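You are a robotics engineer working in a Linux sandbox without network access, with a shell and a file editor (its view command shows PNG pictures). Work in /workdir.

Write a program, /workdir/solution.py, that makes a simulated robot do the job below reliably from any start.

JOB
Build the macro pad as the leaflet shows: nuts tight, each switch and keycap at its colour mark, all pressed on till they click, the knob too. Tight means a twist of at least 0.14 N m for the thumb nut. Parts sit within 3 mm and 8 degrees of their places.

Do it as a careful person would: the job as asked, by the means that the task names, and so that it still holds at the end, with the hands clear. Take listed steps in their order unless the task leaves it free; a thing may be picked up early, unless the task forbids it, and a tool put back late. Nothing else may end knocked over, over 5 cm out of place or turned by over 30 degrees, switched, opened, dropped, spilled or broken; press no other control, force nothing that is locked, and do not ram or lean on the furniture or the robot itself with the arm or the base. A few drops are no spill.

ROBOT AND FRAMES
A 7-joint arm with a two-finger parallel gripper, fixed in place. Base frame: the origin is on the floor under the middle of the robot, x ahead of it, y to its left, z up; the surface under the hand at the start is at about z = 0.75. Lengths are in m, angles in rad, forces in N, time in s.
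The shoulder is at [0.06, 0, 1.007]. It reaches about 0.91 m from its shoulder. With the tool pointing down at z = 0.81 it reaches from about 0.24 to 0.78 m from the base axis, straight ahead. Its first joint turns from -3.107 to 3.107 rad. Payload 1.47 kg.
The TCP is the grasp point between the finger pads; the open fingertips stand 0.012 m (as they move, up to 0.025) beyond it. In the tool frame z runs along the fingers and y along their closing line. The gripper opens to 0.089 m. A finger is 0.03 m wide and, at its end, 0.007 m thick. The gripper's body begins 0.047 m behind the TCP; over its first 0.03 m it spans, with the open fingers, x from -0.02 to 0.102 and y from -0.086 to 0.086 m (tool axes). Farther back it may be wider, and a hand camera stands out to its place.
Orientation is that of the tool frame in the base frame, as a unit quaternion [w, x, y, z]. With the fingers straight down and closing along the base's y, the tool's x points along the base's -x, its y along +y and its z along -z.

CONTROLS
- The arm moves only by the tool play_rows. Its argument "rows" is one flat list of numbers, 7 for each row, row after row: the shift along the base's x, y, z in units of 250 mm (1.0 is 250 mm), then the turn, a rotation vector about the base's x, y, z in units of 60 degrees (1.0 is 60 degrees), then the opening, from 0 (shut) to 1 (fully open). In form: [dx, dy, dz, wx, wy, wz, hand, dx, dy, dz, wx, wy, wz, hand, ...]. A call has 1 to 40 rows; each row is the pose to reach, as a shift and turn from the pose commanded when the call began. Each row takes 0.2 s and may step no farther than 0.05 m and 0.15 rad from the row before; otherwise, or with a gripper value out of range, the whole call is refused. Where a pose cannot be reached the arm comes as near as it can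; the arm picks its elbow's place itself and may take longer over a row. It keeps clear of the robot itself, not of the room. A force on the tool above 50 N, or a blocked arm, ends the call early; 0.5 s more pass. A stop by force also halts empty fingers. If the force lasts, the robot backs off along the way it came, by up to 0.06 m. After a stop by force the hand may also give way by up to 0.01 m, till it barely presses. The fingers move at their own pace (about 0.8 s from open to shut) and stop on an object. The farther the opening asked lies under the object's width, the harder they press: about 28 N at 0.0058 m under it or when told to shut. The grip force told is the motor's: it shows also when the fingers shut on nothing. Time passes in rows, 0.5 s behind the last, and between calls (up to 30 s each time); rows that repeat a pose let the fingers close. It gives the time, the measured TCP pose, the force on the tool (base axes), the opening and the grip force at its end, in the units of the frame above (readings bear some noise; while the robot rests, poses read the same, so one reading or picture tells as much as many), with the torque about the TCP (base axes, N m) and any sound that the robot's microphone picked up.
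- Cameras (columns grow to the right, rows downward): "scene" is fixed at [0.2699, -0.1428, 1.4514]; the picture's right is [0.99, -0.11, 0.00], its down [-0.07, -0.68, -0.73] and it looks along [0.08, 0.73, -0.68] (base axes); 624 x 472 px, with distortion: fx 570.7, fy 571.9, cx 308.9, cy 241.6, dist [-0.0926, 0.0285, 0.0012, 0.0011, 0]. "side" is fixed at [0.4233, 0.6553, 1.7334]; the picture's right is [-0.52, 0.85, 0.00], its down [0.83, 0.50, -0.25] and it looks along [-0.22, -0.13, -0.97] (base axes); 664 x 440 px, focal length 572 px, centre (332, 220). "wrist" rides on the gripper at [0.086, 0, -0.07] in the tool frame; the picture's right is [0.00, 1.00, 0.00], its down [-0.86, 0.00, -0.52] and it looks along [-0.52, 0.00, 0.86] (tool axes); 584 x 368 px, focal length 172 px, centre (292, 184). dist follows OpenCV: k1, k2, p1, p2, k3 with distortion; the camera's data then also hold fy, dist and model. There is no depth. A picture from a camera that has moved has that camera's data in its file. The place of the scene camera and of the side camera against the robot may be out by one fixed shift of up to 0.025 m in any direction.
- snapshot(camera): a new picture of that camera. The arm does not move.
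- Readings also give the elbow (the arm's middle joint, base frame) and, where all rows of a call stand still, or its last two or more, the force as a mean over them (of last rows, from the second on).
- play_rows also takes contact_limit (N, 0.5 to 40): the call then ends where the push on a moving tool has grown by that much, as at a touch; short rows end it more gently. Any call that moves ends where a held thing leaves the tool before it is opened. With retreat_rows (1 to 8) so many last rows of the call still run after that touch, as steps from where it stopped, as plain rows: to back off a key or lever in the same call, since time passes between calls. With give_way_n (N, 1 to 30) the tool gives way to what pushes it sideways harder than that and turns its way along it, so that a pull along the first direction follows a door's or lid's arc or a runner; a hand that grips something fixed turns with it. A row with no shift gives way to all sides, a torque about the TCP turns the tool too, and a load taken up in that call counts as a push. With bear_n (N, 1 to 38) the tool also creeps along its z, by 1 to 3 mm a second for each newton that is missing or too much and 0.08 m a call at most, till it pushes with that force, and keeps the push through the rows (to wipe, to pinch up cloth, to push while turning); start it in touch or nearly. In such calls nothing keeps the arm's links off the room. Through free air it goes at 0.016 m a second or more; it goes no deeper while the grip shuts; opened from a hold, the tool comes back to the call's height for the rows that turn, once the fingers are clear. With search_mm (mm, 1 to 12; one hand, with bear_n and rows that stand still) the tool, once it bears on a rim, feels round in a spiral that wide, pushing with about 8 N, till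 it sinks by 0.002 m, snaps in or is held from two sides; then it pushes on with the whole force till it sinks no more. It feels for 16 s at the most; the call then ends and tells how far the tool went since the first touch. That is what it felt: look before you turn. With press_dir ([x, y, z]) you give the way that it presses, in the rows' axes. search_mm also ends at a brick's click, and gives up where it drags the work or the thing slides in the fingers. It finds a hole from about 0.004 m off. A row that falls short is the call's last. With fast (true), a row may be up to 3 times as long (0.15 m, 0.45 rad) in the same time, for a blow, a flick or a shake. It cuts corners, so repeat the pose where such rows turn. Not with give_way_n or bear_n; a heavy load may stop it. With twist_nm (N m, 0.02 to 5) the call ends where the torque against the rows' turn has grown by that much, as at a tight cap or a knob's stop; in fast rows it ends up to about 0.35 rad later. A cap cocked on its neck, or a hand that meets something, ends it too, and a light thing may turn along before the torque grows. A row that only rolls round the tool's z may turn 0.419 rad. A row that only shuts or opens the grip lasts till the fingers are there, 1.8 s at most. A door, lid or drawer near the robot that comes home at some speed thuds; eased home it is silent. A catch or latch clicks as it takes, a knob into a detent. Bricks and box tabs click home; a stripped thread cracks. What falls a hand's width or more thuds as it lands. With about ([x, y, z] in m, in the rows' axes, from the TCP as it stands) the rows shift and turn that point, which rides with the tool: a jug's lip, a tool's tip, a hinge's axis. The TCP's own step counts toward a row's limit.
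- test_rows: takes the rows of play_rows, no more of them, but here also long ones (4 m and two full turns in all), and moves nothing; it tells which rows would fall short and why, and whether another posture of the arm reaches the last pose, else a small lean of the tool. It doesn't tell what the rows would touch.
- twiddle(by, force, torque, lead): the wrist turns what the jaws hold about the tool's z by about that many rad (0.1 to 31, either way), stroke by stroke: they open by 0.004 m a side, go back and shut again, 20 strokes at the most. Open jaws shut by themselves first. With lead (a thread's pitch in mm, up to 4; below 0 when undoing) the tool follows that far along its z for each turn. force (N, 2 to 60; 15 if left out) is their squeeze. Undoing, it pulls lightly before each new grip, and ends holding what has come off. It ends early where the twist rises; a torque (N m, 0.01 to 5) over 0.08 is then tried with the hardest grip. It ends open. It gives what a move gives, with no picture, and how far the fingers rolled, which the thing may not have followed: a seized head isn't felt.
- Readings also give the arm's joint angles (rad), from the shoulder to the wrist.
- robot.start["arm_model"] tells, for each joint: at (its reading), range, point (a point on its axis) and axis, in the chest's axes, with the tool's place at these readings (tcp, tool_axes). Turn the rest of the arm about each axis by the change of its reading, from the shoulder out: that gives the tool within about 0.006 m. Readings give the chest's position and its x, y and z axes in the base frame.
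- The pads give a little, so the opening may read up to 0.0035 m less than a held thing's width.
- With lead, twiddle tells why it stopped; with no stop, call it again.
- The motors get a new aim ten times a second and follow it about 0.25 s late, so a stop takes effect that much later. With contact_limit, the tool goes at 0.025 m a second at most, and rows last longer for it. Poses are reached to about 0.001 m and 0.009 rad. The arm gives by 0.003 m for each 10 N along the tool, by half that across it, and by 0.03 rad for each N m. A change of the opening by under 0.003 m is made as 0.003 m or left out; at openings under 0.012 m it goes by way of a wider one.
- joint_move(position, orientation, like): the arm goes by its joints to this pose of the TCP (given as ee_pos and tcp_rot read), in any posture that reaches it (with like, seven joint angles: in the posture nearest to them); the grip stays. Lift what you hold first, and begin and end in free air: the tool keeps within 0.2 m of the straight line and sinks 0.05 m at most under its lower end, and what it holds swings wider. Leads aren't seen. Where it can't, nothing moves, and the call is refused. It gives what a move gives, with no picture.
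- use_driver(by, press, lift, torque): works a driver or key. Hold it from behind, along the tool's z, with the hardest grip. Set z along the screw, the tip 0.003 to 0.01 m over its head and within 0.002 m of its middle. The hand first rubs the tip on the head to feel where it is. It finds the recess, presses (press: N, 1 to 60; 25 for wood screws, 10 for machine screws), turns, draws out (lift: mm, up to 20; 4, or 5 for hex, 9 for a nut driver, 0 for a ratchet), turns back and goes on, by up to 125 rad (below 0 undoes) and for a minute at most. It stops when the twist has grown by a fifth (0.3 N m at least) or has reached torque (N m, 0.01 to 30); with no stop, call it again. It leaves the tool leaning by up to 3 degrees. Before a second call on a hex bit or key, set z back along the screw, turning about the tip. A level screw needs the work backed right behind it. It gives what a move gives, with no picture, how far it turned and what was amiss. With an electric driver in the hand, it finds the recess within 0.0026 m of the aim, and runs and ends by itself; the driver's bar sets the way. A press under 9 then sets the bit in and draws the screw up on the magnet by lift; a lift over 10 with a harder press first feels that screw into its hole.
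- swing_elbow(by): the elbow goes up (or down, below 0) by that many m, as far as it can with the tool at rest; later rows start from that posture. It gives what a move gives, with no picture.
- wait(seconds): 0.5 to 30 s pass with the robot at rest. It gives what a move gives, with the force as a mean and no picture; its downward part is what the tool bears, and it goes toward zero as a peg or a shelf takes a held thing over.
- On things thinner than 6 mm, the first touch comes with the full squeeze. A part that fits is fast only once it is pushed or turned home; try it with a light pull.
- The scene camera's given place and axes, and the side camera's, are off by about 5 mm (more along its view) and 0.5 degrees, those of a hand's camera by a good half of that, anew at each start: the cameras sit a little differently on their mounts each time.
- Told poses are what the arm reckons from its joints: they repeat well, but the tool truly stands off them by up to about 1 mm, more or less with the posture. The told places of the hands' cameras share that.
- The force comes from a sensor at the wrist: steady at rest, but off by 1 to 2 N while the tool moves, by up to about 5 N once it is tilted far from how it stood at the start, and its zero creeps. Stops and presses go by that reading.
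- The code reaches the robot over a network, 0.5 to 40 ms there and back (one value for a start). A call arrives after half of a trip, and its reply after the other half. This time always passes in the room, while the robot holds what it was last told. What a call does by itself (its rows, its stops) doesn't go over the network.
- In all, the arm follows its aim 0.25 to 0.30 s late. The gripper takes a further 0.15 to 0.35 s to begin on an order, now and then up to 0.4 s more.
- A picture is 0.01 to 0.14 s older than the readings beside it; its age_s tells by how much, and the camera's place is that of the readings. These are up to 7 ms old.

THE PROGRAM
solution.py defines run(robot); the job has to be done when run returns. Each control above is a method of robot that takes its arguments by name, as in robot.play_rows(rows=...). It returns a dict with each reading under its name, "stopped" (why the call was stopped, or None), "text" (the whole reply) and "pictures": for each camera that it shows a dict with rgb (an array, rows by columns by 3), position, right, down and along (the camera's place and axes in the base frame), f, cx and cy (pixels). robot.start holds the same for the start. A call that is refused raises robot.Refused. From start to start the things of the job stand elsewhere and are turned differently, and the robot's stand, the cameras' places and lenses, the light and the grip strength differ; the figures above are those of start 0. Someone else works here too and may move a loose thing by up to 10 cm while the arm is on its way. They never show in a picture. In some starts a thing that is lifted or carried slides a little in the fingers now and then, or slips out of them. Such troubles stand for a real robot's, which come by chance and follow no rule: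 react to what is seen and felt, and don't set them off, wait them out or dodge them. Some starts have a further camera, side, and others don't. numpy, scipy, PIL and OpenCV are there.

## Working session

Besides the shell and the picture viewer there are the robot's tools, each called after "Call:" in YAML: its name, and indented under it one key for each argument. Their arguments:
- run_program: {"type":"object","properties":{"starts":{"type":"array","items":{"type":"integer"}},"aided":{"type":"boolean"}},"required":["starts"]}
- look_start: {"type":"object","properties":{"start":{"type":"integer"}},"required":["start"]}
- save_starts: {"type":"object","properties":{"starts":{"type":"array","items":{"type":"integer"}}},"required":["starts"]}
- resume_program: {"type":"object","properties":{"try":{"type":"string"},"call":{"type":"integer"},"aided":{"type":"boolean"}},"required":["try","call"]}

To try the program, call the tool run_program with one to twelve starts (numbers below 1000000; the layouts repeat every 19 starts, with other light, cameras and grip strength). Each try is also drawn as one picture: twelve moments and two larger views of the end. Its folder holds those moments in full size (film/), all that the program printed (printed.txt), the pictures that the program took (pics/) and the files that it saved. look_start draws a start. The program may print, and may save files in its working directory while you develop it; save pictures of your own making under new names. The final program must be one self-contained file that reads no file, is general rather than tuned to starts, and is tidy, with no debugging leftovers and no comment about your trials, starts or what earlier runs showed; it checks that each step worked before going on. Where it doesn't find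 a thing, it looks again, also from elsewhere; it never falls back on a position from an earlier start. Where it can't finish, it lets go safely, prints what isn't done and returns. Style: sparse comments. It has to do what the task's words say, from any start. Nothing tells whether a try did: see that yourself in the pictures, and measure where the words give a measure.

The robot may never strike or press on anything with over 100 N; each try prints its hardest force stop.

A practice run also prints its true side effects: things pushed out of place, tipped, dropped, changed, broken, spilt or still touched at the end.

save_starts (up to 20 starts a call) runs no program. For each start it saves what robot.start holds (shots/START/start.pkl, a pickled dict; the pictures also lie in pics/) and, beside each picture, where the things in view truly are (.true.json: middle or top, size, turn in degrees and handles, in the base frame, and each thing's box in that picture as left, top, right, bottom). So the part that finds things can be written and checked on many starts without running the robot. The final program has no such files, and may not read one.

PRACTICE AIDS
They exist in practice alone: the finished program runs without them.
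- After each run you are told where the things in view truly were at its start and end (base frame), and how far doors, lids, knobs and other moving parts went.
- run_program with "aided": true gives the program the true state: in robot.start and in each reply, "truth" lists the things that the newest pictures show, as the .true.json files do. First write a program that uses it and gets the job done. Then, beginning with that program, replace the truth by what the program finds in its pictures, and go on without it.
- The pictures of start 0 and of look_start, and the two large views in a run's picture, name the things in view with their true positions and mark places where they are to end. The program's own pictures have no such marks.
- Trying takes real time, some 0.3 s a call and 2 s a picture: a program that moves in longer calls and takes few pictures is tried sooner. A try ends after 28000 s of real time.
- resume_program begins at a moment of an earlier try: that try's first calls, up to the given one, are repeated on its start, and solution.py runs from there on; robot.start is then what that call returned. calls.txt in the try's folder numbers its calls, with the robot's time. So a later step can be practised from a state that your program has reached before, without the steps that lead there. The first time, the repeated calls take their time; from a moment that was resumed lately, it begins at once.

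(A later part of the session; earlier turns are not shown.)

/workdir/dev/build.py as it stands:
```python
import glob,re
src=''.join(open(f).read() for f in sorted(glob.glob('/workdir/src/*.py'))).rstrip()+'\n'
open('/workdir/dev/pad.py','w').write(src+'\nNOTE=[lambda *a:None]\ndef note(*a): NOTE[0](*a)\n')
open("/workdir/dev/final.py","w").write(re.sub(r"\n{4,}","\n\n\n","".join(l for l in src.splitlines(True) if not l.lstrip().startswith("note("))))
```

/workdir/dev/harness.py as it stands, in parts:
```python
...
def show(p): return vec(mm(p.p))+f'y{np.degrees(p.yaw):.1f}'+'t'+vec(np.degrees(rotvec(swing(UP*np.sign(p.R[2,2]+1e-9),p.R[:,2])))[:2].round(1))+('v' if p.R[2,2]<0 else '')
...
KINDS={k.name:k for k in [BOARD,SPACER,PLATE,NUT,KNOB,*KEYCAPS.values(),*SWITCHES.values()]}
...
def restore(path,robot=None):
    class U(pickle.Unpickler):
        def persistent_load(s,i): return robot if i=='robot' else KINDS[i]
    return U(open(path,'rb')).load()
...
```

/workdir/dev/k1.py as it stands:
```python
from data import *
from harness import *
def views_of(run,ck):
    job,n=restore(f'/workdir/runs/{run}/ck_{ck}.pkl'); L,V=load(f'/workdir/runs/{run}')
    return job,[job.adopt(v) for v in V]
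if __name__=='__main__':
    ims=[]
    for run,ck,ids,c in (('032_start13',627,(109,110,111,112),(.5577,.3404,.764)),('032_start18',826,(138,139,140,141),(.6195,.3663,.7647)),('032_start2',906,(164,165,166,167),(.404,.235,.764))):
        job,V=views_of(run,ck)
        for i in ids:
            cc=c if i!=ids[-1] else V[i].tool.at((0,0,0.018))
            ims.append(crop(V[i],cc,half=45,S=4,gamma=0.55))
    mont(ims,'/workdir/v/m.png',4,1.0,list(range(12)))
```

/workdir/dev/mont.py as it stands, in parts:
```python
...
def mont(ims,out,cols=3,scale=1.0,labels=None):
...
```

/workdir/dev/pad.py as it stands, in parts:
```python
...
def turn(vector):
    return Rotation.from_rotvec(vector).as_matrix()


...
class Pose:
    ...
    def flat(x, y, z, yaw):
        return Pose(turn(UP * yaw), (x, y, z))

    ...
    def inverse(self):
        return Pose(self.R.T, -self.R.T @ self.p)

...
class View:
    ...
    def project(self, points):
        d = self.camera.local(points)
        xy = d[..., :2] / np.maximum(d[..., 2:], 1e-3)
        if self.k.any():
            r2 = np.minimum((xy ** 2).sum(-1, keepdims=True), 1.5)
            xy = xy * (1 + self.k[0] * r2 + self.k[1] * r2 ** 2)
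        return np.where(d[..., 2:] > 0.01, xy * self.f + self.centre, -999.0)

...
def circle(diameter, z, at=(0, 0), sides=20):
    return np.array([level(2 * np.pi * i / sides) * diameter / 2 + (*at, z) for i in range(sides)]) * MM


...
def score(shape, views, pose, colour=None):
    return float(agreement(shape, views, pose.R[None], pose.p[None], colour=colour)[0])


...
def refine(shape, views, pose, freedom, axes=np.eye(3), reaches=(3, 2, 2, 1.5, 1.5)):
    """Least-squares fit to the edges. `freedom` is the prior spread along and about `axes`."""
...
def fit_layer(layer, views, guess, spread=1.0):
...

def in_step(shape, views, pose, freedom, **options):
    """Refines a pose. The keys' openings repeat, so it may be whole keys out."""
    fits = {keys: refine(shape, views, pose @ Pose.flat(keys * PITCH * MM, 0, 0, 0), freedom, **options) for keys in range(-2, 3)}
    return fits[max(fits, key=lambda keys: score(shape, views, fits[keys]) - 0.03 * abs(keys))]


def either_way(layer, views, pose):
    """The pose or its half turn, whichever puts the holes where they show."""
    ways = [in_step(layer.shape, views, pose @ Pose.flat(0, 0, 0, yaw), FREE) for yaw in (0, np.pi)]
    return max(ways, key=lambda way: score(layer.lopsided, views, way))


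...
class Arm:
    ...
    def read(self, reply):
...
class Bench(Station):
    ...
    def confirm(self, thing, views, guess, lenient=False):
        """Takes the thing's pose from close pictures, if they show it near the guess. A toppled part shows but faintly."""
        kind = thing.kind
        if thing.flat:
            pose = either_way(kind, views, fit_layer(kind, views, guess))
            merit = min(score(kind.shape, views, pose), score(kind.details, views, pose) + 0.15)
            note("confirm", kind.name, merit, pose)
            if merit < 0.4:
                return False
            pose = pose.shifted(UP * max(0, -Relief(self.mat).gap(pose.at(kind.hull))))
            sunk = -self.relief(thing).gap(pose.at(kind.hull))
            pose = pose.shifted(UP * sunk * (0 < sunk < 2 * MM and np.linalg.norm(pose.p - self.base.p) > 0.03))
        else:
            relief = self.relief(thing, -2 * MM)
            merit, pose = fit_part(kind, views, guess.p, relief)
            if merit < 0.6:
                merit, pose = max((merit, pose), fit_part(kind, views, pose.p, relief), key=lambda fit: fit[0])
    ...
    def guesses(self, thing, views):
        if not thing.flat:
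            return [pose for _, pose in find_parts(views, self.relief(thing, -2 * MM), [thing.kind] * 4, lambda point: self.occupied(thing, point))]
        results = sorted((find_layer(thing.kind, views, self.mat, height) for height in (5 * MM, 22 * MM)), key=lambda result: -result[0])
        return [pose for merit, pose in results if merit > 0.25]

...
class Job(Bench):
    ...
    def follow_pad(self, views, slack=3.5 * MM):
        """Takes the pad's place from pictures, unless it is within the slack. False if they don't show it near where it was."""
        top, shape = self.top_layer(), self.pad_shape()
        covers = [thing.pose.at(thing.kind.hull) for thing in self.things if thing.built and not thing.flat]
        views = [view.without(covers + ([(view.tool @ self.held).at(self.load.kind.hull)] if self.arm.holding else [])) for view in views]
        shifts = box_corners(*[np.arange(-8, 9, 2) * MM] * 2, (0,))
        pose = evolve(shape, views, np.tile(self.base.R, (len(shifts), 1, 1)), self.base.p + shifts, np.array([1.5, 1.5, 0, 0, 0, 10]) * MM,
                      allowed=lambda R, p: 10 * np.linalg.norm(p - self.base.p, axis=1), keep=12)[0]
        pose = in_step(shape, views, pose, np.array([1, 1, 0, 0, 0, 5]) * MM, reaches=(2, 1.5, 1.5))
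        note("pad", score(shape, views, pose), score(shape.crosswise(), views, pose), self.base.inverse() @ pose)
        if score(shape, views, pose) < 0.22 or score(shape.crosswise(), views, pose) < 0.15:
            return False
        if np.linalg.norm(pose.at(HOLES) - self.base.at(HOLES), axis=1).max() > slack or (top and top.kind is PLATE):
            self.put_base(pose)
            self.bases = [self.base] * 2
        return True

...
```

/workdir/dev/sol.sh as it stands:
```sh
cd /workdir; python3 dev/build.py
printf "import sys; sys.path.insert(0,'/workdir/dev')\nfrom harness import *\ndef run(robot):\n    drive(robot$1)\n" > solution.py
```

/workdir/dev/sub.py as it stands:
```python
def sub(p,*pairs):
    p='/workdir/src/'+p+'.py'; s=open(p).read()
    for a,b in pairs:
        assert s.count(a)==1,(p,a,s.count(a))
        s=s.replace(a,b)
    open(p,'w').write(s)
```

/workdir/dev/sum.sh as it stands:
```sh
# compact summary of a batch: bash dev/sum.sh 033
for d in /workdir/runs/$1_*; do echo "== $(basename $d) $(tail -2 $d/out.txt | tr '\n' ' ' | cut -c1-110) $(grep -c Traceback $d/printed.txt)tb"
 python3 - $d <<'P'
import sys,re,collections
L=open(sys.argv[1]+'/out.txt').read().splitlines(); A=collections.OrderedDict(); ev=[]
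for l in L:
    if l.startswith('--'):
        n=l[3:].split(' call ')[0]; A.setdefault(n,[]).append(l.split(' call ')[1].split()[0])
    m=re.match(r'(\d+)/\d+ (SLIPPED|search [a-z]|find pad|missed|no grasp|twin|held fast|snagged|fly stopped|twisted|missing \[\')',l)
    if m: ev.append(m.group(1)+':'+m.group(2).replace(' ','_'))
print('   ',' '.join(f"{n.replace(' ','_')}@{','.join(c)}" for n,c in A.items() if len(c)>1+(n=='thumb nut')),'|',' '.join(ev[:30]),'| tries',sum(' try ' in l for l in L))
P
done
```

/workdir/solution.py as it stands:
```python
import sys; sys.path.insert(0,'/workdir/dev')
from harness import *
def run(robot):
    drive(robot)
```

```bash
cd /workdir; grep -v "  #" runs/054_start215/out.txt | cut -c1-150 | awk -F/ '$1>=205 && $1<=262' | grep -v stroke | head -24; echo; grep -v "  #" runs/054_start210/out.txt | cut -c1-150 | grep -E " pad |find pad" | sed -n 7,12p;  grep -h "find pad" -B2 runs/04*/out.txt runs/05*/out.txt | cut -c1-120 | grep -v "^--$" | head -50
```

```text
205/46 pad 0.62 0.55 [0.9 0.5 0]y-0.2t[0 0]
205/46 confirm thumb nut 0.83 [572.6 342.9 782.6]y0.0t[0 0]
205/46 BUILT thumb nut
209/48 confirm thumb nut 0.88 [656.7 248.5 760.1]y0.0t[0 0]
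209/48 grasp True 0.0m 0.62 21.5m 31.5m [0 0 22]y90.0t[0 0]v
212/49 hover 0.84 [-0.3 -0.2 0]y0.0t[0 0]
214/49 gripped 21.2m [-0.4 0.2 0] -0.1m
219/50 pad 0.21 0.21 [-0.6 -0.1 0]y0.7t[0 0]
241/60 find pad 0.60 [496.1 408.6 774.7]y-44.9t[-0.4 0.5]
245/61 pad 0.21 0.21 [-0.4 0.2 0]y0.7t[0 0]
245/61 in hand 0.83 [-0.1 -0.2 -0.2]y0.0t[0 0]
249/61 nut on 1.5m [-0.7 0.9 0]
250/61 pushed 1.5m [0 2.6 -0.1]
252/61 turned 2.4m [-2.8 0.3 0.3]
253/61 pull [-2.1 1.2 -1]
254/61 pull [-0.9 2.6 -4.2]

432/90 pad 0.90 0.90 [1.3 0.2 0]y-0.1t[0 0]
460/98 pad 0.61 0.47 [-0.4 0.1 0]y-0.0t[0 0]
550/100 pad 0.66 0.56 [-0.6 0.1 0]y0.2t[0 0]
564/104 pad 0.27 0.16 [0.2 -0.3 0]y-0.6t[0 0]
665/106 pad 0.67 0.56 [-0.3 0.9 0]y0.3t[0 0]
680/110 pad 0.69 0.70 [-0.3 -0.3 0]y-0.1t[0 0]
59/22 gripped 54.0m 27.20 [-0.2 -1 1.9] -0.7m
64/23 pad 44.8m -0.11 [0.1 -5 0]y0.4t[0 0]
85/33 find pad 0.78 [354.3 551.5 755.4]y-45.0t[0 0]
45/19 gripped 54.1m 23.80 [0.1 -0.3 0.1] -0.2m
50/20 pad -1.9m -49.2m [0.6 -0.1 0]y-0.8t[0 0]
72/30 find pad 0.80 [319.3 444.5 755.2]y-45.0t[0 0]
46/19 gripped 54.0m [0.3 -0.2 2.2] -1.3m
51/20 pad 0.54 0.0m [0.3 0.6 0]y0.0t[0 0]
73/30 find pad 0.75 [389.8 374.1 754.9]y-44.9t[0 0]
177/51 pull [-0.8 2.2 -2.2]
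182/52 pad 0.25 -17.6m [2.2 -3.1 0]y0.1t[0 0]
203/62 find pad 0.70 [479.9 390.5 782.1]y-57.9t[-3.3 -1.9]
505/105 gripped 22.1m [0.5 -0.3 0.3] -0.0m
511/106 pad 0.18 -0.21 [3.1 -0.9 0]y0.2t[0 0]
533/116 find pad 0.67 [481.7 379.7 780]y-52.9t[-11.3 14.9]
550/117 pull [-0.1 -3.4 -0.1]
555/118 pad 0.40 -49.9m [-1.8 2 0]y-0.3t[0 0]
577/128 find pad 0.67 [480.1 379.3 779.3]y-53.1t[-10 13.3]
594/129 pull [2.9 -1.1 -0.9]
599/130 pad 0.42 38.1m [-0 -0.1 0]y0.9t[0 0]
621/140 find pad 0.67 [479.8 378.2 778.2]y-52.2t[-7.4 9.5]
293/63 gripped 21.6m [-0.2 0.1 0.3] -0.5m
298/64 pad 0.18 0.15 [-0.6 0.3 0]y0.3t[0 0]
320/74 find pad 0.61 [530.8 444.4 775]y-45.5t[-0.2 0.3]
214/49 gripped 21.2m [-0.4 0.2 0] -0.1m
219/50 pad 0.21 0.21 [-0.6 -0.1 0]y0.7t[0 0]
241/60 find pad 0.60 [496.1 408.6 774.7]y-44.9t[-0.4 0.5]
```

```bash
cd /workdir; cat > /tmp/e4.py <<'E'
import sys; sys.path.insert(0,'/workdir/dev')
from sub import sub
sub('e_parts',
('''def in_step(shape, views, pose, freedom, **options):
    """Refines a pose. The keys' openings repeat, so it may be whole keys out."""
    fits = {keys: refine(shape, views, pose @ Pose.flat(keys * PITCH * MM, 0, 0, 0), freedom, **options) for keys in range(-2, 3)}
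    return fits[max(fits, key=lambda keys: score(shape, views, fits[keys]) - 0.03 * abs(keys))]
''','''def in_step(layer, views, pose):
    """Refines a pose. The keys' openings repeat, so it may be whole keys out."""
    fits = {keys: refine(layer.shape, views, pose @ Pose.flat(keys * PITCH * MM, 0, 0, 0), FREE) for keys in range(-2, 3)}
    return fits[max(fits, key=lambda keys: score(layer.shape, views, fits[keys]) - 0.02 * abs(keys))]
'''),
('''in_step(layer.shape, views, pose @ Pose.flat(0, 0, 0, yaw), FREE)''','''in_step(layer, views, pose @ Pose.flat(0, 0, 0, yaw))'''))
sub('i_job',
('''        pose = in_step(shape, views, pose, np.array''','''        pose = refine(shape, views, pose, np.array'''))
E
python3 /tmp/e4.py; bash dev/sol.sh ""; cd dev; cat > z11.py <<'E'
from k1 import *
import re
for run in sys.argv[1:]:
    L=open(f'/workdir/runs/{run}/out.txt').read().splitlines(); V=None; out=[]
    for l in L:
        if l.startswith('--'): ck=int(l.split(' call ')[1].split()[0]); continue
        m=re.match(r'(\d+)/(\d+) confirm (circuit board|spacer|switch plate) ([\d.]+) \[([-\d. ]+)\]y(\S+)t\[(\S+) (\S+)\]',l)
        if not m: continue
        if V is None: _,V=views_of(run,ck)
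        n=int(m.group(2)); vs=V[n-2:n]; kind=KINDS[m.group(3)]
        g=Pose(turn(np.radians([float(m.group(7)),float(m.group(8)),0]))@turn(UP*np.radians(float(m.group(6)))),np.array(m.group(5).split(),float)/1000)
        p=either_way(kind,vs,fit_layer(kind,vs,g)); d=g.inverse()@p
        merit=min(score(kind.shape,vs,p),score(kind.details,vs,p)+0.15)
        out.append(f"{kind.name[:2]}{m.group(1)}:{m.group(4)}>{merit:.2f}"+(f"!{show(d)}" if np.linalg.norm(d.p)>0.002 or abs(d.yaw)>0.05 else ''))
        for v in vs: v.cache={}
    print(run,' '.join(out),flush=True)
E
timeout 550 python3 z11.py $(cd ../runs; ls -d 054* 051* 046*)
```

```text
046_start131 ci40:0.75>0.75 ci98:0.59>0.59 sp102:0.91>0.91 sp128:0.89>0.89 sw132:0.72>0.72 sw155:0.66>0.66
046_start132 ci40:0.82>0.82 ci58:0.82>0.82 ci130:0.74>0.74 ci155:0.64>0.64 sp159:0.91>0.91 sp185:0.89>0.89 sw189:0.71>0.71 sw212:0.65>0.65
046_start135 ci40:0.82>0.82 ci58:0.80>0.80 ci82:0.59>0.58 sp86:0.90>0.90 sp115:0.88>0.88 sw119:0.69>0.69 sw142:0.63>0.63
046_start138 ci40:0.76>0.76 ci53:0.82>0.82 ci82:0.55>0.55 sp86:0.91>0.91 sp129:0.89>0.89 sw133:0.73>0.73 sw158:0.68>0.68
046_start141 ci40:0.82>0.82 ci64:0.65>0.65 sp68:0.91>0.91 sp94:0.89>0.89 sw98:0.73>0.73 sw109:0.75>0.75 sw128:0.65>0.65
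046_start144 ci40:0.75>0.75 ci52:0.81>0.81 ci131:0.79>0.79 ci214:0.78>0.78 ci299:0.78>0.78 ci380:0.80>0.80 ci462:0.76>0.76 ci548:0.79>0.79 ci627:0.79>0.79 ci716:0.83>0.83 ci795:0.77>0.76 ci879:0.80>0.80
051_start152 ci40:0.82>0.82 ci52:0.84>0.84 ci78:0.57>0.57 sp82:0.91>0.91 sp93:0.91>0.91 sp120:0.88>0.88 sw124:0.74>0.74 sw146:0.64>0.64
051_start153 ci40:0.81>0.81 ci64:0.56>0.56 sp68:0.91>0.91 sp91:0.89>0.89 sw116:0.72>0.72 sw135:0.74>0.74 sw147:0.67>0.67 sw171:0.67>0.67
051_start156 ci40:0.81>0.81 ci58:0.81>0.81 ci76:0.82>0.82 ci94:0.82>0.82 ci112:0.83>0.83 ci130:0.81>0.81 ci148:0.82>0.82 ci166:0.82>0.82 ci184:0.83>0.83 ci202:0.78>0.78 ci220:0.80>0.80 ci238:0.82>0.82
051_start158 ci40:0.76>0.76 ci53:0.82>0.82 ci78:0.56>0.56 sp82:0.89>0.89 sp118:0.88>0.88 sw122:0.72>0.72 sw145:0.68>0.68 sw153:0.72>0.72
051_start161 ci40:0.75>0.75 ci66:0.59>0.59 sp70:0.78>0.78 sp82:0.38>0.38 sp86:0.90>0.90 sp125:0.88>0.88 sw129:0.74>0.74 sw152:0.68>0.68
051_start201 ci40:0.80>0.80 ci63:0.64>0.64 sp67:0.91>0.91 sp88:0.89>0.89 sw113:0.73>0.73 sw138:0.65>0.65
054_start210 ci40:0.78>0.78 ci64:0.60>0.60 sp68:0.91>0.91 sp91:0.87>0.87 sw116:0.72>0.72 sw130:0.16>0.71![44.5 -6.6 -0.3]y-7.0t[-12.8 2.8] sw134:0.72>0.72 sw147:0.54>0.70![-22.5 -0.3 -0.6]y-0.2t[-0.3 0.3] sw241:0.54>0.68![-22.7 -0 -0.3]y0.0t[-0.2 -0] sw329:0.53>0.70![-22.6 -0.1 -0.5]y-0.0t[-0.2 0.1] sw413:0.54>0.70![-22.6 0 -0.3]y0.1t[0.1 -0] sw421:0.67>0.67 sw446:0.67>0.67
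054_start211 ci40:0.81>0.81 ci58:0.80>0.80 ci83:0.60>0.60 sp87:0.91>0.91 sp113:0.89>0.89 sw117:0.72>0.72 sw143:0.67>0.67
054_start212 ci40:0.82>0.82 ci51:0.80>0.80 ci75:0.60>0.60 sp79:0.92>0.92 sp105:0.89>0.89 sw109:0.74>0.74 sw130:0.65>0.65
054_start213 ci40:0.79>0.79 ci58:0.71>0.71 ci84:0.58>0.58 sp88:0.89>0.89 sp99:0.91>0.91 sp125:0.88>0.88 sw129:0.69>0.69 sw150:0.65>0.65 sw158:0.72>0.72
054_start214 ci40:0.76>0.76 ci52:0.81>0.81 ci76:0.58>0.59 sp80:0.91>0.91 sp94:0.47>0.47 sp104:0.41>0.41 sp116:0.91>0.91 sp148:0.88>0.88 sw152:0.71>0.71 sw171:0.74>0.74 sw183:0.66>0.66
054_start215 ci40:0.79>0.79 ci66:0.53>0.53 sp70:0.91>0.91 sp98:0.88>0.88 sw102:0.72>0.72 sw125:0.64>0.64
```

```bash
cd /workdir; grep -v "  #" runs/054_start214/out.txt | cut -c1-150 | awk -F/ '$1>=76 && $1<=120' | head -24; grep -v "  #" runs/054_start213/out.txt | cut -c1-150 | awk -F/ '$1>=84 && $1<=160' | grep -E "confirm|missed|touched|grasp"; cd dev; cat > z9.py <<'E'
from k1 import *
job,V=views_of('054_start214',90)
ims=[]
def ov(v,pose):
    im=np.ascontiguousarray(np.clip(v.rgb*1.1,0,255).astype(np.uint8))
    for u in v.project(pose.at(SPACER.shape.points)): cv2.circle(im,tuple(int(round(x)) for x in u),1,(255,0,255),-1)
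    return im
import re
for ck in (90,99):
    n=[int(re.match(r'\d+/(\d+)',l).group(1)) for l in open('/workdir/runs/054_start214/out.txt') if 'confirm spacer' in l and int(l.split('/')[0])>ck][0]
    job,_=restore(f'/workdir/runs/054_start214/ck_{ck}.pkl'); t=job.things[1]; vs=V[n-2:n]
    g=t.pose; job.confirm(t,vs,g); print(show(g),show(t.pose),score(SPACER.shape,vs,t.pose),score(SPACER.details,vs,t.pose))
    t0=time.time(); print([(show(p),round(score(SPACER.shape,vs,p),2)) for p in job.guesses(t,vs)],time.time()-t0)
    ims+=[ov(v,t.pose) for v in vs]
mont(ims,'/workdir/v/m.png',2,1.0,list(range(4)))
E
python3 z9.py
```

```text
76/27 confirm circuit board 0.58 [532.1 444.4 768.5]y-44.9t[0.5 -0.2]
76/27 BUILT circuit board
80/29 confirm spacer 0.91 [259.1 513.8 763.3]y133.6t[-0.1 0.4]
80/29 grasp True 1.50 1.00 15.2m 25.2m [-0 19.4 21.8]y180.0t[0 -0]v
84/30 hover 0.90 [-0.4 0.1 0]y0.1t[0 0]
86/30 gripped 14.8m [0.1 0.2 0.3] 0.5m
90/30 SLIPPED [482.5 394.6 771.8]y-45.1t[-0.2 0]
94/32 confirm spacer 0.47 [481.5 392.1 762.7]y135.5t[-10.1 6.7]
94/32 grasp True 1.50 1.00 15.2m 25.2m [-0 19.4 21.8]y180.0t[-0 0]v
97/33 hover 0.36 [0.2 -0.3 0.1]y-0.3t[0 -0.1]
98/33 missed 5.3m
104/35 confirm spacer 0.41 [482.1 392.4 763.2]y135.5t[-9.2 5.7]
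104/35 grasp True 3.54 0.47 15.2m 25.2m [-22.8 19.4 25.1]y180.0t[0 16]v
107/36 hover 0.40 [0.5 -0.2 0.1]y-0.1t[0 -0]
109/36 gripped 0.0m [0.1 0.3 0] 6.5m
110/36 missed 6.5m
116/38 confirm spacer 0.91 [473.8 384.4 764.8]y-40.5t[-10.8 7.2]
116/38 grasp True 2.04 0.35 54.0m 64.0m [-22.7 0 25.4]y180.0t[-0 16]v
119/39 hover 0.91 [-0.3 0.1 0]y0.0t[0 -0]
120/39 touched [0.9 0.7 -2.4]mm 2.2m
84/28 confirm circuit board 0.58 [459.9 444.6 767.9]y-44.8t[0.5 -0.2]
88/30 confirm spacer 0.89 [235 453.8 760.5]y134.6t[-8.2 8.4]
88/30 grasp True 1.50 1.00 15.2m 25.2m [-0 19.4 21.8]y180.0t[-0 0]v
93/31 missed 5.9m
99/33 confirm spacer 0.91 [234.8 454 760.8]y134.6t[-8 8.1]
99/33 grasp True 2.94 0.47 15.2m 25.2m [22.2 19.4 25.1]y180.0t[0 16]v
125/39 confirm spacer 0.88 [459.1 444.8 770.8]y-45.1t[-0.5 0.6]
129/41 confirm switch plate 0.69 [216 568.2 762.9]y-45.1t[0.1 0.3]
129/41 grasp True 0.0m 1.00 54.0m 64.0m [-0 0 18.8]y-180.0t[-0 -0]v
150/47 confirm switch plate 0.65 [459.8 445.1 774.4]y-45.0t[2.1 -1.7]
158/51 confirm switch plate 0.72 [460.1 445.6 774.4]y-45.0t[0.2 0]
[482.5 394.6 771.8]y-45.1t[-0.2 0] [481.5 392.1 765.4]y135.5t[-10.1 6.7] 0.36226975454180005 0.3904622945893361
[('[471 381.6 765.9]y-44.5t[-10.3 6.9]', 0.92), ('[471 381.6 765.9]y-44.5t[-10.3 6.9]', 0.92)] 0.9040923118591309
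[481.5 392.5 765.4]y135.2t[-10.1 6.7] [482.1 392.4 764.8]y135.5t[-9.2 5.7] 0.3307972576321995 0.4000224926044859
[('[471.5 381.7 766]y-44.5t[-10.6 7]', 0.91), ('[471.5 381.7 766]y-44.5t[-10.6 7]', 0.91)] 0.9278013706207275
```

View /workdir/v/m.png

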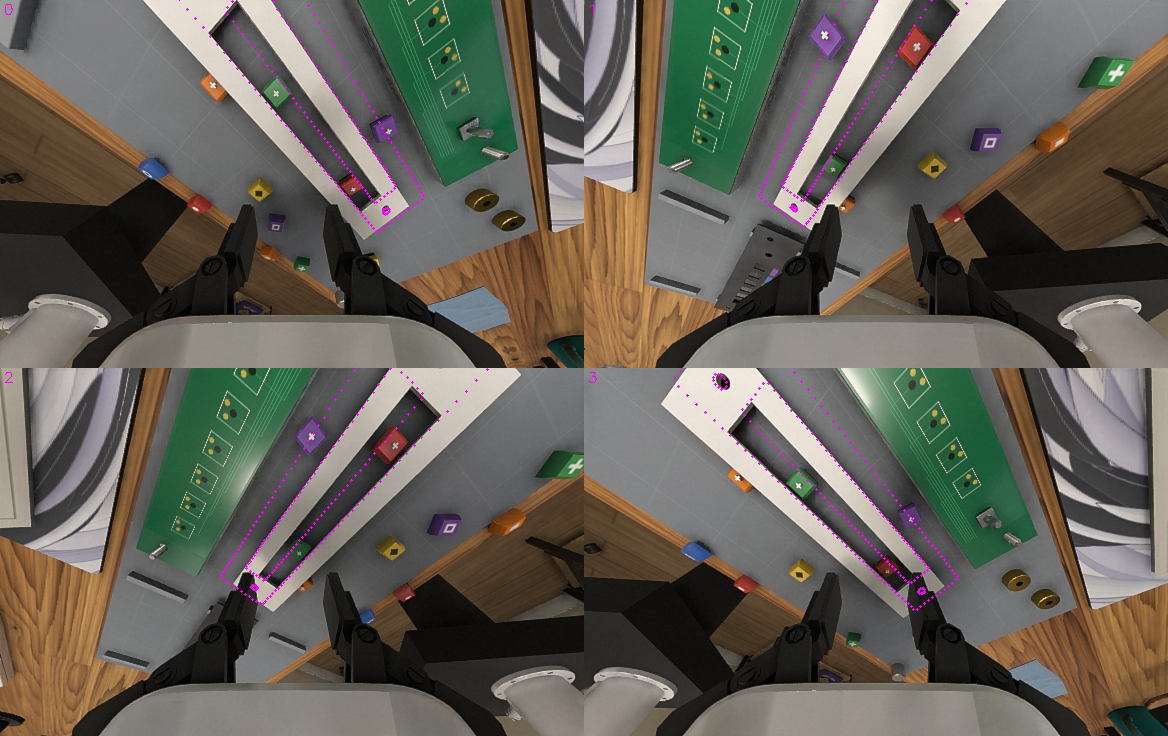

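```bash
cd /workdir; cat > /tmp/e5.py <<'E'
import sys; sys.path.insert(0,'/workdir/dev')
from sub import sub
sub('h_bench',
('''            pose = either_way(kind, views, fit_layer(kind, views, guess))
''','''            pose = either_way(kind, views, fit_layer(kind, views, guess))
            for rival in self.guesses(thing, views) if score(kind.shape, views, pose) < 0.65 else ():
                if np.linalg.norm(rival.p - guess.p) < 0.05 and score(kind.shape, views, rival) > score(kind.shape, views, pose) + 0.05:
                    pose = rival
'''))
E
python3 /tmp/e5.py; bash dev/sol.sh ""; cd dev; python3 z9.py
```

```text
[482.5 394.6 771.8]y-45.1t[-0.2 0] [471 381.6 765.9]y-44.5t[-10.3 6.9] 0.9160303648358958 0.9066487809609293
[('[471 381.6 765.9]y-44.5t[-10.3 6.9]', 0.92), ('[471 381.6 765.9]y-44.5t[-10.3 6.9]', 0.92)] 0.9292807579040527
[481.5 392.5 765.4]y135.2t[-10.1 6.7] [471.5 381.7 766]y-44.5t[-10.6 7] 0.9146840956666811 0.9082187169336353
[('[471.5 381.7 766]y-44.5t[-10.6 7]', 0.91), ('[471.5 381.7 766]y-44.5t[-10.6 7]', 0.91)] 0.9279766082763672
```

Call:
run_program:
  starts: [216,217,218,219,220,221]

```text
start 216: the program ran to its end; ended at 1015 s after 648 calls; force stops 0; side effects: none; picture: runs/055_start216/film.png
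truly, at the start (base frame, m): circuit board middle [0.237, 0.61, 0.775], turned 165.0 degrees; spacer frame middle [0.154, 0.508, 0.766], turned -45.0 degrees; switch plate middle [0.215, 0.569, 0.765], turned -45.0 degrees; thumb nut middle [0.578, 0.327, 0.761], turned -45.0 degrees; thumb nut middle [0.621, 0.285, 0.761], turned -45.0 degrees; red key switch middle [0.438, 0.305, 0.764], turned -151.0 degrees; orange key switch middle [0.34, 0.462, 0.764], turned 5.0 degrees; yellow key switch middle [0.561, 0.296, 0.764], turned -97.0 degrees; green key switch middle [0.387, 0.395, 0.764], turned 97.0 degrees; blue key switch middle [0.495, 0.294, 0.764], turned 75.0 degrees; purple key switch middle [0.426, 0.403, 0.764], turned 152.0 degrees; red keycap middle [0.346, 0.37, 0.761], turned -139.0 degrees; orange keycap middle [0.416, 0.23, 0.761], turned -49.0 degrees; yellow keycap middle [0.366, 0.316, 0.761], turned -46.0 degrees; green keycap middle [0.426, 0.192, 0.761], turned 105.0 degrees; blue keycap middle [0.286, 0.393, 0.761], turned -45.0 degrees
truly, at the end (base frame, m): circuit board middle [0.46, 0.444, 0.779], turned -45.0 degrees; spacer frame middle [0.46, 0.444, 0.774], turned -45.0 degrees; switch plate middle [0.46, 0.444, 0.776], turned -45.0 degrees; thumb nut middle [0.393, 0.521, 0.783], turned 36.0 degrees; thumb nut middle [0.537, 0.378, 0.783], turned 22.0 degrees; red key switch middle [0.409, 0.494, 0.78], turned -45.0 degrees; orange key switch middle [0.425, 0.478, 0.78], turned 45.0 degrees; yellow key switch middle [0.441, 0.463, 0.78], turned -45.0 degrees; green key switch middle [0.457, 0.447, 0.78], turned 135.0 degrees; blue key switch middle [0.473, 0.431, 0.78], turned -135.0 degrees; purple key switch middle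 [0.489, 0.415, 0.78], turned -135.0 degrees; red keycap middle [0.409, 0.494, 0.79], turned -135.0 degrees; orange keycap middle [0.425, 0.478, 0.79], turned 135.0 degrees; yellow keycap middle [0.441, 0.463, 0.79], turned -45.0 degrees; green keycap middle [0.457, 0.447, 0.79], turned 135.0 degrees; blue keycap middle [0.473, 0.431, 0.79], turned -45.0 degrees

start 217: the program ran to its end; ended at 1230 s after 779 calls; force stops 0; side effects: none; picture: runs/055_start217/film.png
truly, at the start (base frame, m): circuit board middle [0.739, 0.474, 0.769], turned -124.0 degrees; spacer frame middle [0.538, 0.405, 0.766], turned 95.0 degrees; switch plate middle [0.605, 0.4, 0.765], turned -90.0 degrees; thumb nut middle [0.641, -0.055, 0.761], turned -94.0 degrees; thumb nut middle [0.624, -0.119, 0.761], turned 160.0 degrees; red key switch middle [0.571, 0.096, 0.764], turned -10.0 degrees; orange key switch middle [0.6, 0.225, 0.764], turned -90.0 degrees; yellow key switch middle [0.6, -0.025, 0.764], turned -90.0 degrees; green key switch middle [0.571, 0.205, 0.764], turned 176.0 degrees; blue key switch middle [0.578, 0.009, 0.764], turned -4.0 degrees; purple key switch middle [0.6, 0.125, 0.764], turned -90.0 degrees; red keycap middle [0.514, 0.193, 0.761], turned 15.0 degrees; orange keycap middle [0.478, 0.028, 0.761], turned -47.0 degrees; yellow keycap middle [0.468, 0.149, 0.759], turned -105.0 degrees; green keycap middle [0.505, -0.051, 0.761], turned 37.0 degrees; blue keycap middle [0.535, 0.24, 0.761], turned 152.0 degrees
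truly, at the end (base frame, m): circuit board middle [0.688, 0.139, 0.779], turned -89.0 degrees; spacer frame middle [0.689, 0.139, 0.774], turned -90.0 degrees; switch plate middle [0.688, 0.139, 0.776], turned -90.0 degrees; thumb nut middle [0.697, 0.039, 0.783], turned 143.0 degrees; thumb nut middle [0.696, 0.241, 0.783], turned -3.0 degrees; red key switch middle [0.688, 0.211, 0.78], turned 90.0 degrees; orange key switch middle [0.688, 0.189, 0.78], turned 90.0 degrees; yellow key switch middle [0.688, 0.166, 0.78], turned -90.0 degrees; green key switch middle [0.688, 0.144, 0.78], turned -90.0 degrees; blue key switch middle [0.688, 0.121, 0.78], turned 0.0 degrees; purple key switch middle [0.688, 0.099, 0.78], turned -90.0 degrees; red keycap middle [0.688, 0.211, 0.79], turned 0.0 degrees; orange keycap middle [0.688, 0.189, 0.79], turned 0.0 degrees; yellow keycap middle [0.688, 0.166, 0.79], turned -90.0 degrees; green keycap middle [0.688, 0.144, 0.79], turned -180.0 degrees; blue keycap middle [0.688, 0.121, 0.79], turned -90.0 degrees

start 218: the program ran to its end; ended at 1236 s after 787 calls; force stops 0; side effects: none; picture: runs/055_start218/film.png
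truly, at the start (base frame, m): circuit board middle [0.167, 0.816, 0.774], turned -92.0 degrees; spacer frame middle [0.048, 0.63, 0.763], turned -44.0 degrees; switch plate middle [0.145, 0.711, 0.765], turned -45.0 degrees; thumb nut middle [0.502, 0.415, 0.761], turned 24.0 degrees; thumb nut middle [0.592, 0.398, 0.759], turned 116.0 degrees; red key switch middle [0.371, 0.477, 0.764], turned -45.0 degrees; orange key switch middle [0.265, 0.583, 0.764], turned -45.0 degrees; yellow key switch middle [0.434, 0.378, 0.764], turned -137.0 degrees; green key switch middle [0.308, 0.581, 0.764], turned -2.0 degrees; blue key switch middle [0.406, 0.442, 0.764], turned -45.0 degrees; purple key switch middle [0.323, 0.475, 0.764], turned -143.0 degrees; red keycap middle [0.251, 0.499, 0.761], turned -45.0 degrees; orange keycap middle [0.374, 0.352, 0.761], turned -34.0 degrees; yellow keycap middle [0.251, 0.409, 0.759], turned 48.0 degrees; green keycap middle [0.392, 0.316, 0.761], turned 5.0 degrees; blue keycap middle [0.151, 0.509, 0.759], turned 120.0 degrees
truly, at the end (base frame, m): circuit board middle [0.388, 0.586, 0.779], turned -45.0 degrees; spacer frame middle [0.389, 0.587, 0.774], turned -46.0 degrees; switch plate middle [0.389, 0.588, 0.776], turned -46.0 degrees; thumb nut middle [0.465, 0.521, 0.783], turned 107.0 degrees; thumb nut middle [0.323, 0.665, 0.783], turned -165.0 degrees; red key switch middle [0.338, 0.639, 0.78], turned -45.0 degrees; orange key switch middle [0.354, 0.623, 0.78], turned -46.0 degrees; yellow key switch middle [0.37, 0.607, 0.78], turned -136.0 degrees; green key switch middle [0.386, 0.591, 0.78], turned 135.0 degrees; blue key switch middle [0.401, 0.575, 0.78], turned -136.0 degrees; purple key switch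 middle [0.417, 0.559, 0.78], turned -46.0 degrees; red keycap middle [0.338, 0.639, 0.79], turned -46.0 degrees; orange keycap middle [0.354, 0.623, 0.79], turned 134.0 degrees; yellow keycap middle [0.37, 0.607, 0.79], turned 45.0 degrees; green keycap middle [0.386, 0.591, 0.79], turned 44.0 degrees; blue keycap middle [0.401, 0.575, 0.79], turned 135.0 degrees

start 219: the program ran to its end; ended at 1326 s after 830 calls; force stops 0; side effects: none; picture: runs/055_start219/film.png
truly, at the start (base frame, m): circuit board middle [0.268, 0.708, 0.771], turned 37.0 degrees; spacer frame middle [0.276, 0.446, 0.764], turned 118.0 degrees; switch plate middle [0.251, 0.605, 0.765], turned -45.0 degrees; thumb nut middle [0.583, 0.329, 0.761], turned 114.0 degrees; thumb nut middle [0.672, 0.29, 0.761], turned 52.0 degrees; red key switch middle [0.465, 0.338, 0.764], turned 58.0 degrees; orange key switch middle [0.389, 0.492, 0.764], turned 172.0 degrees; yellow key switch middle [0.535, 0.278, 0.764], turned -165.0 degrees; green key switch middle [0.406, 0.442, 0.764], turned -45.0 degrees; blue key switch middle [0.513, 0.336, 0.764], turned -45.0 degrees; purple key switch middle [0.44, 0.363, 0.764], turned -65.0 degrees; red keycap middle [0.357, 0.393, 0.761], turned -45.0 degrees; orange keycap middle [0.424, 0.236, 0.759], turned -13.0 degrees; yellow keycap middle [0.392, 0.357, 0.761], turned -45.0 degrees; green keycap middle [0.492, 0.231, 0.761], turned -77.0 degrees; blue keycap middle [0.285, 0.432, 0.761], turned 14.0 degrees
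truly, at the end (base frame, m): circuit board middle [0.493, 0.48, 0.779], turned -44.0 degrees; spacer frame middle [0.494, 0.48, 0.774], turned -44.0 degrees; switch plate middle [0.494, 0.48, 0.776], turned -44.0 degrees; thumb nut middle [0.572, 0.416, 0.783], turned 179.0 degrees; thumb nut middle [0.427, 0.556, 0.783], turned 135.0 degrees; red key switch middle [0.442, 0.53, 0.78], turned -134.0 degrees; orange key switch middle [0.458, 0.514, 0.78], turned -134.0 degrees; yellow key switch middle [0.474, 0.499, 0.78], turned -134.0 degrees; green key switch middle [0.491, 0.483, 0.78], turned -44.0 degrees; blue key switch middle [0.507, 0.468, 0.78], turned 136.0 degrees; purple key switch middle [0.523, 0.452, 0.78], turned 136.0 degrees; red keycap middle [0.442, 0.53, 0.79], turned 136.0 degrees; orange keycap middle [0.458, 0.514, 0.79], turned -44.0 degrees; yellow keycap middle [0.474, 0.499, 0.79], turned -44.0 degrees; green keycap middle [0.491, 0.483, 0.79], turned -44.0 degrees; blue keycap middle [0.507, 0.468, 0.79], turned 46.0 degrees

start 220: the program ran to its end; ended at 1052 s after 678 calls; force stops 0; side effects: none; picture: runs/055_start220/film.png
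truly, at the start (base frame, m): circuit board middle [0.163, 0.61, 0.775], turned -47.0 degrees; spacer frame middle [0.119, 0.543, 0.766], turned -45.0 degrees; switch plate middle [0.18, 0.605, 0.765], turned -45.0 degrees; thumb nut middle [0.543, 0.362, 0.761], turned -45.0 degrees; thumb nut middle [0.579, 0.288, 0.761], turned 75.0 degrees; red key switch middle [0.379, 0.355, 0.764], turned -107.0 degrees; orange key switch middle [0.301, 0.477, 0.764], turned -45.0 degrees; yellow key switch middle [0.477, 0.301, 0.764], turned -45.0 degrees; green key switch middle [0.337, 0.457, 0.764], turned 101.0 degrees; blue key switch middle [0.431, 0.318, 0.764], turned 109.0 degrees; purple key switch middle [0.409, 0.424, 0.764], turned -153.0 degrees; red keycap middle [0.286, 0.392, 0.761], turned -45.0 degrees; orange keycap middle [0.385, 0.258, 0.761], turned 172.0 degrees; yellow keycap middle [0.255, 0.337, 0.759], turned -177.0 degrees; green keycap middle [0.402, 0.214, 0.761], turned -13.0 degrees; blue keycap middle [0.209, 0.395, 0.761], turned 62.0 degrees
truly, at the end (base frame, m): circuit board middle [0.424, 0.48, 0.779], turned -45.0 degrees; spacer frame middle [0.424, 0.481, 0.774], turned -46.0 degrees; switch plate middle [0.423, 0.482, 0.776], turned -46.0 degrees; thumb nut middle [0.501, 0.415, 0.783], turned 26.0 degrees; thumb nut middle [0.359, 0.558, 0.783], turned 168.0 degrees; red key switch middle [0.373, 0.533, 0.78], turned 44.0 degrees; orange key switch middle [0.389, 0.517, 0.78], turned -46.0 degrees; yellow key switch middle [0.405, 0.501, 0.78], turned 135.0 degrees; green key switch middle [0.42, 0.485, 0.78], turned -136.0 degrees; blue key switch middle [0.436, 0.469, 0.78], turned 134.0 degrees; purple key switch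 middle [0.452, 0.453, 0.78], turned -46.0 degrees; red keycap middle [0.373, 0.533, 0.79], turned 44.0 degrees; orange keycap middle [0.389, 0.517, 0.79], turned -46.0 degrees; yellow keycap middle [0.405, 0.501, 0.79], turned 44.0 degrees; green keycap middle [0.42, 0.485, 0.79], turned 134.0 degrees; blue keycap middle [0.436, 0.469, 0.79], turned 44.0 degrees

start 221: the program ran to its end; ended at 1036 s after 679 calls; force stops 0; side effects: none; picture: runs/055_start221/film.png
truly, at the start (base frame, m): circuit board middle [0.269, 0.615, 0.773], turned -45.0 degrees; spacer frame middle [0.15, 0.52, 0.766], turned 142.0 degrees; switch plate middle [0.215, 0.569, 0.765], turned -45.0 degrees; thumb nut middle [0.583, 0.299, 0.761], turned 148.0 degrees; thumb nut middle [0.677, 0.298, 0.76], turned 150.0 degrees; red key switch middle [0.428, 0.32, 0.764], turned -132.0 degrees; orange key switch middle [0.336, 0.442, 0.764], turned -45.0 degrees; yellow key switch middle [0.513, 0.265, 0.764], turned -45.0 degrees; green key switch middle [0.373, 0.456, 0.764], turned 52.0 degrees; blue key switch middle [0.501, 0.298, 0.764], turned 65.0 degrees; purple key switch middle [0.372, 0.375, 0.764], turned 125.0 degrees; red keycap middle [0.322, 0.357, 0.761], turned -45.0 degrees; orange keycap middle [0.438, 0.241, 0.761], turned 100.0 degrees; yellow keycap middle [0.302, 0.302, 0.761], turned 3.0 degrees; green keycap middle [0.481, 0.218, 0.761], turned -139.0 degrees; blue keycap middle [0.243, 0.396, 0.761], turned 168.0 degrees
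truly, at the end (base frame, m): circuit board middle [0.46, 0.443, 0.779], turned -45.0 degrees; spacer frame middle [0.459, 0.443, 0.774], turned -45.0 degrees; switch plate middle [0.459, 0.443, 0.776], turned -45.0 degrees; thumb nut middle [0.537, 0.378, 0.783], turned 123.0 degrees; thumb nut middle [0.393, 0.521, 0.783], turned -140.0 degrees; red key switch middle [0.408, 0.494, 0.78], turned -45.0 degrees; orange key switch middle [0.424, 0.478, 0.78], turned -45.0 degrees; yellow key switch middle [0.44, 0.462, 0.78], turned -45.0 degrees; green key switch middle [0.456, 0.446, 0.78], turned 136.0 degrees; blue key switch middle [0.472, 0.43, 0.78], turned -135.0 degrees; purple key switch middle [0.488, 0.414, 0.78], turned 135.0 degrees; red keycap middle [0.408, 0.494, 0.79], turned -45.0 degrees; orange keycap middle [0.424, 0.478, 0.79], turned 135.0 degrees; yellow keycap middle [0.44, 0.462, 0.79], turned 135.0 degrees; green keycap middle [0.456, 0.446, 0.79], turned 45.0 degrees; blue keycap middle [0.472, 0.43, 0.79], turned -45.0 degrees
```

```bash
cd /workdir; bash dev/sum.sh 055; for d in runs/055_* runs/054_*; do echo $(basename $d) $(grep -E "snug" $d/out.txt | sed 's/.*snug//' | tr -d '\n' | cut -c1-200); done; for d in runs/055_* runs/054_*; do sed -n '/-- knob/,$p' $d/out.txt | grep -E "search [0-9-]|bear|press" | cut -c1-60 | tr '\n' '|'; echo; done
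```

```text
== 055_start216 ALL DONE end 648 991s  0tb
     | 523:twisted 618:search_k | tries 4
== 055_start217 ALL DONE end 779 1186s  0tb
    spacer@66,107 thumb_nut@140,241,339 yellow_keycap@636,655 | 758:twisted | tries 4
== 055_start218 ALL DONE end 787 1162s  0tb
    thumb_nut@127,234,256 green_switch@427,450 blue_switch@481,504 yellow_keycap@609,631 blue_keycap@675,694 purple_keycap@715,734 | 611:twisted | tries 4
== 055_start219 ALL DONE end 830 1176s  0tb
    red_switch@304,336,349,368,387,406 orange_keycap@623,642 knob@775,798 | 27:missing_[' 348:missed 406:twisted 536:search_b 654:twisted 733:search_b | tries 3
== 055_start220 ALL DONE end 678 1023s  0tb
    yellow_keycap@540,547,561 | 27:missing_[' 113:search_s 542:twisted 547:no_grasp 561:SLIPPED 610:twisted | tries 3
== 055_start221 ALL DONE end 679 980s  0tb
    thumb_nut@128,219,238 purple_keycap@612,634 | 238:twisted 545:twisted 616:twisted | tries 4
055_start216 [-14 17 22 21 22] [2 22 20 17 15] [-5 21 16 13 12] [-12 18 24]
055_start217 [-5.9 19 20 25] [-13.1 20.9 19.9 23.9]
055_start218 [17 19 16 17 14 11 11 9 7 5 10 15 17 22 20] [-6 19 17 16 16] [-0.9 23] [-16 13 18 19 23]
055_start219 [-1 19 20 16 11] [-5 21.1 17 18 19] [-2 18 20 18 18] [1 24]
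055_start220 [-17 18 21 27] [-9 18 24]
055_start221 [13 18 20 17 19 14 13 11 9 3 9 13 20 25] [-8 16 21 18 27]
054_start210 [-2.1 20 16 16 12] [-2 21 18 14 15] [-2.1 18.9 13.9 11.8 12.7] [-12.9 10.1 17.1 22.1 17.1] [-3.1 18.9 16.9 13.9 12.9] [-5.1 16.8 15 14.9 10.9] [-6 18.1 13 13 12] [-6 19.9 13 15 10.9]
054_start211 [10 18 20 22 22 23] [-14 12.9 13.9 24.9]
054_start212 [-9 16 24] [-23 13.1 19.1 26]
054_start213 [16.1 20 16 13 11 10 8 4 3 4 8 17 22 22 18] [1 22 19 21 17] [1 21 18 17 17] [-14 10.9 21 23]
054_start214 [0 21 21 19 17] [-8 22 18 19 16] [-4 21 20 16 14] [-3 19 17 17 15] [-1 18.1 15.9 11.9 15] [-7 27]
054_start215 [-7 26] [-8 20 24]
638/106 search -2.1m [-0.7 -1.6 -12.6]mm False stopped in ro|639/106 bear -6.6m False|646/106 press 16 [-3.7 -5.5 16.5] True -0.6m|
768/122 search -0.1m [2.1 0.8 -10.6]mm False stopped in row |769/122 bear -2.3m False|776/122 press 16 [-7.3 -0.7 15.8] False 0.0m|777/122 press 23 [-11.7 -1.3 23.7] True -0.4m|
775/133 search -2.2m [-0.1 -1.5 -12.7]mm False stopped in ro|776/133 bear -4.4m False|785/133 press 16 [-3.2 -5.3 16] True 0.4m|
818/144 search -2.9m [-1.9 1.1 -13.4]mm False stopped in row|819/144 bear -4.6m False|828/144 press 16 [-3.9 -4.6 15.8] True -0.6m|
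675/121 search -1.8m [0.6 -1.1 -12.3]mm True stopped in row |
676/112 search -2.0m [-0.7 -0.5 -12.6]mm True stopped in row|
1076/175 search -4.4m [3.1 -3.4 -14.9]mm False stopped in ro|1077/175 bear -5.1m False|1086/175 press 16 [-4.1 -3.5 16] False 0.6m|1087/175 press 23 [-7.1 -6.5 22.8] True 0.1m|
710/122 search -1.6m [-0.1 -2.7 -12.1]mm False stopped in ro|711/122 bear -4.0m False|720/122 press 16 [-4.2 -5.9 16.8] True -0.1m|
745/132 search -2.3m [0.9 -1.2 -12.9]mm True stopped in row |
708/125 search -2.5m [0 1.1 -13]mm False stopped in row 10: |709/125 bear -3.9m False|718/125 press 16 [-4.7 -4 15.9] False 0.2m|719/125 press 23 [-7.6 -6.8 23.5] True -0.2m|
821/145 search -1.4m [-0.7 -2.3 -11.9]mm False stopped in ro|822/145 bear -5.6m False|829/145 press 16 [-2.2 -3 15.2] True -0.2m|
682/123 search -1.6m [-1.9 -1.4 -12.1]mm True stopped in row|
```

```bash
cd /workdir; grep -v "  #" runs/055_start217/out.txt | cut -c1-130 | awk -F/ '($1>=90 && $1<=112) || ($1>=241 && $1<=400)' | grep -vE "stroke|hover|in hand" | head -60; echo; grep -v "  #" runs/055_start219/out.txt | cut -c1-130 | awk -F/ '($1>=304 && $1<=425)' | grep -vE "stroke|hover|in hand" | head -40
```

```text
90/29 try [0 0 0]mm [0.7 0.6 0.8]y-0.2t[0.1 -0.3] [0.2 -0.1 0.4] True
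95/29 try [-0.6 -0.1 0.3]mm [-0.6 0.6 -9]y-0.2t[0.2 -0] [0.1 -0.2 -0.6] False
103/32 confirm spacer 0.85 [690.5 139.5 771]y-89.9t[0.4 1.6]
107/34 stray switch plate 0.87 [494.1 174.8 764]y-85.5t[-0.1 -31.8]
107/34 stray switch plate 0.21 [848.4 -28.9 775.8]y-88.4t[1.5 -8.1]
111/36 confirm spacer 0.84 [690.9 140.7 771.7]y-89.7t[-0.4 1.5]
111/36 BUILT spacer
245/55 confirm thumb nut 0.65 [695.7 -18.9 761.8]y0.0t[0 0]
245/55 grasp True 0.0m 0.62 21.5m 31.5m [0 0 22]y90.0t[0 0]v
250/56 gripped 21.6m [0.4 0.1 -0.1] 0.1m
255/57 pad 0.59 0.42 [-0.1 0.4 0]y-0.1t[0 0]
261/57 nut on -0.0m [0.2 0.1 0]
262/57 pushed -0.0m [-0.1 -0.1 2.5]
264/57 turned -0.3m [1 -0.5 3.9]
265/57 pull [0.2 -0.1 0.7]
266/57 pull [0 -0.1 -0.2]
267/57 pull [0 0 -0.1]
268/57 pull [0 0 -0.1]
273/58 pad 0.58 0.37 [-0.2 -0 0]y-0.1t[0 0]
278/58 nut on 0.1m [0.2 0.2 0.2]
279/58 pushed 0.1m [-0.6 0 2.4]
281/58 turned 2.2m [1.2 2.9 -2.3]
333/58 snug [-5.9 19 20 25]
339/60 pad 0.64 0.55 [0.3 0.6 0]y0.0t[0 0]
339/60 confirm thumb nut 0.82 [697.3 39.5 783]y0.0t[0 0]
339/60 BUILT thumb nut
343/62 confirm thumb nut 0.84 [624.5 -118.5 761.2]y0.0t[0 0]
343/62 grasp True 0.0m 0.62 21.5m 31.5m [0 0 22]y90.0t[0 0]v
348/63 gripped 21.6m [0.3 0.1 -0.5] -0.4m
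353/64 pad 0.63 0.36 [-1.5 -2.4 0]y-0.1t[0 0]
359/64 nut on 0.4m [1.6 0.2 -0.5]
360/64 pushed 0.7m [1 0.1 1.7]
362/64 turned 2.1m [3.3 1 -0.3]
363/64 pull [2.9 1.2 -2.8]

304/52 pad 0.63 0.55 [0.2 0.5 0]y0.7t[0 0]
304/52 confirm thumb nut 0.74 [429.4 557.8 782.2]y0.0t[0 0]
304/52 BUILT thumb nut
308/54 confirm red switch 0.83 [465.4 338.4 763.3]y58.4t[0 0]
308/54 grasp True 0.15 0.39 15.5m 25.5m [0 -5 23.2]y90.0t[0 0]v
314/55 gripped 15.6m [0 -0.3 -0.1] -0.1m
319/56 pad 0.74 0.72 [-1 -0.4 0]y-0.1t[0 0]
323/56 search 2.6m [-5.1 4.1 -4.8]mm False stopped in row 10: it sank and bears again, or is held from two sides;
324/56 bear 2.3m False
333/56 press 16 [-2 -5 16.7] False 5.0m
334/56 press 23 [-3.7 -6.7 23.3] False 4.9m
335/56 press 28 [-4.3 -9.4 28.6] False 4.9m
336/56 press 34 [0 -3.9 33.7] False 5.6m
342/58 confirm red switch 0.54 [444.5 530.9 782]y34.4t[51.8 52.9]
342/58 grasp False 12.74 0.71 21.5m 31.5m [-11.9 13.7 13.2]y-90.0t[-60.3 -43.4]v
345/59 touched [0.6 0.3 -0.8]mm 0.7m
347/59 gripped 16.1m [-1.7 -2 0.6] 0.0m
348/59 missed 0.0m
354/61 confirm red switch 0.52 [448.1 530.8 783.9]y-133.3t[60.8 64.8]v
354/61 grasp False 11.16 0.56 15.6m 21.6m [2.2 22.3 -0.5]y174.5t[88.4 -8.5]
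358/62 gripped 16.1m [-1.5 1.1 0.4] -0.5m
361/63 set down [453.9 431 790.2]y-55.7t[0 0]v
372/65 confirm red switch 0.73 [451.9 434.2 763]y-54.3t[50.8 -70.8]
372/65 grasp False 11.00 0.81 15.5m 25.5m [-0 18 0.9]y90.0t[-87.1 -0]v
376/66 touched [0.2 0.7 0]mm 0.4m
378/66 gripped 15.6m [0.1 -0.6 0.2] -0.4m
381/67 set down [454.2 429.9 780.8]y150.5t[0 0]v
391/69 confirm red switch 0.63 [455.7 429.6 762.3]y60.2t[-44.2 -77.1]v
391/69 grasp False 8.66 0.62 15.7m 25.7m [-0.3 20.8 4.6]y90.8t[80.3 1.2]
395/70 touched [0.2 0.1 0.1]mm 0.4m
397/70 gripped 15.6m [-0.3 -0.6 0.2] -0.4m
400/71 set down [445.8 419.8 781.7]y47.4t[46.4 -42.6]v
406/71 twisted [1.6 0.9 -0.9 2.5 -0.2 -1.1 0.8]
409/71 untwisted [0.8 0.3 0 1.8 -0 1.1 0]
413/73 confirm red switch 0.81 [450.6 425.2 764.2]y46.6t[0 0]
413/73 grasp True 0.15 0.39 15.5m 25.5m [0 -5 23.2]y90.0t[0 0]v
418/74 gripped 15.6m [-0.1 -0.1 -0.2] -0.1m
423/75 pad 0.74 0.72 [-0.3 0.2 0]y-0.0t[0 0]
```

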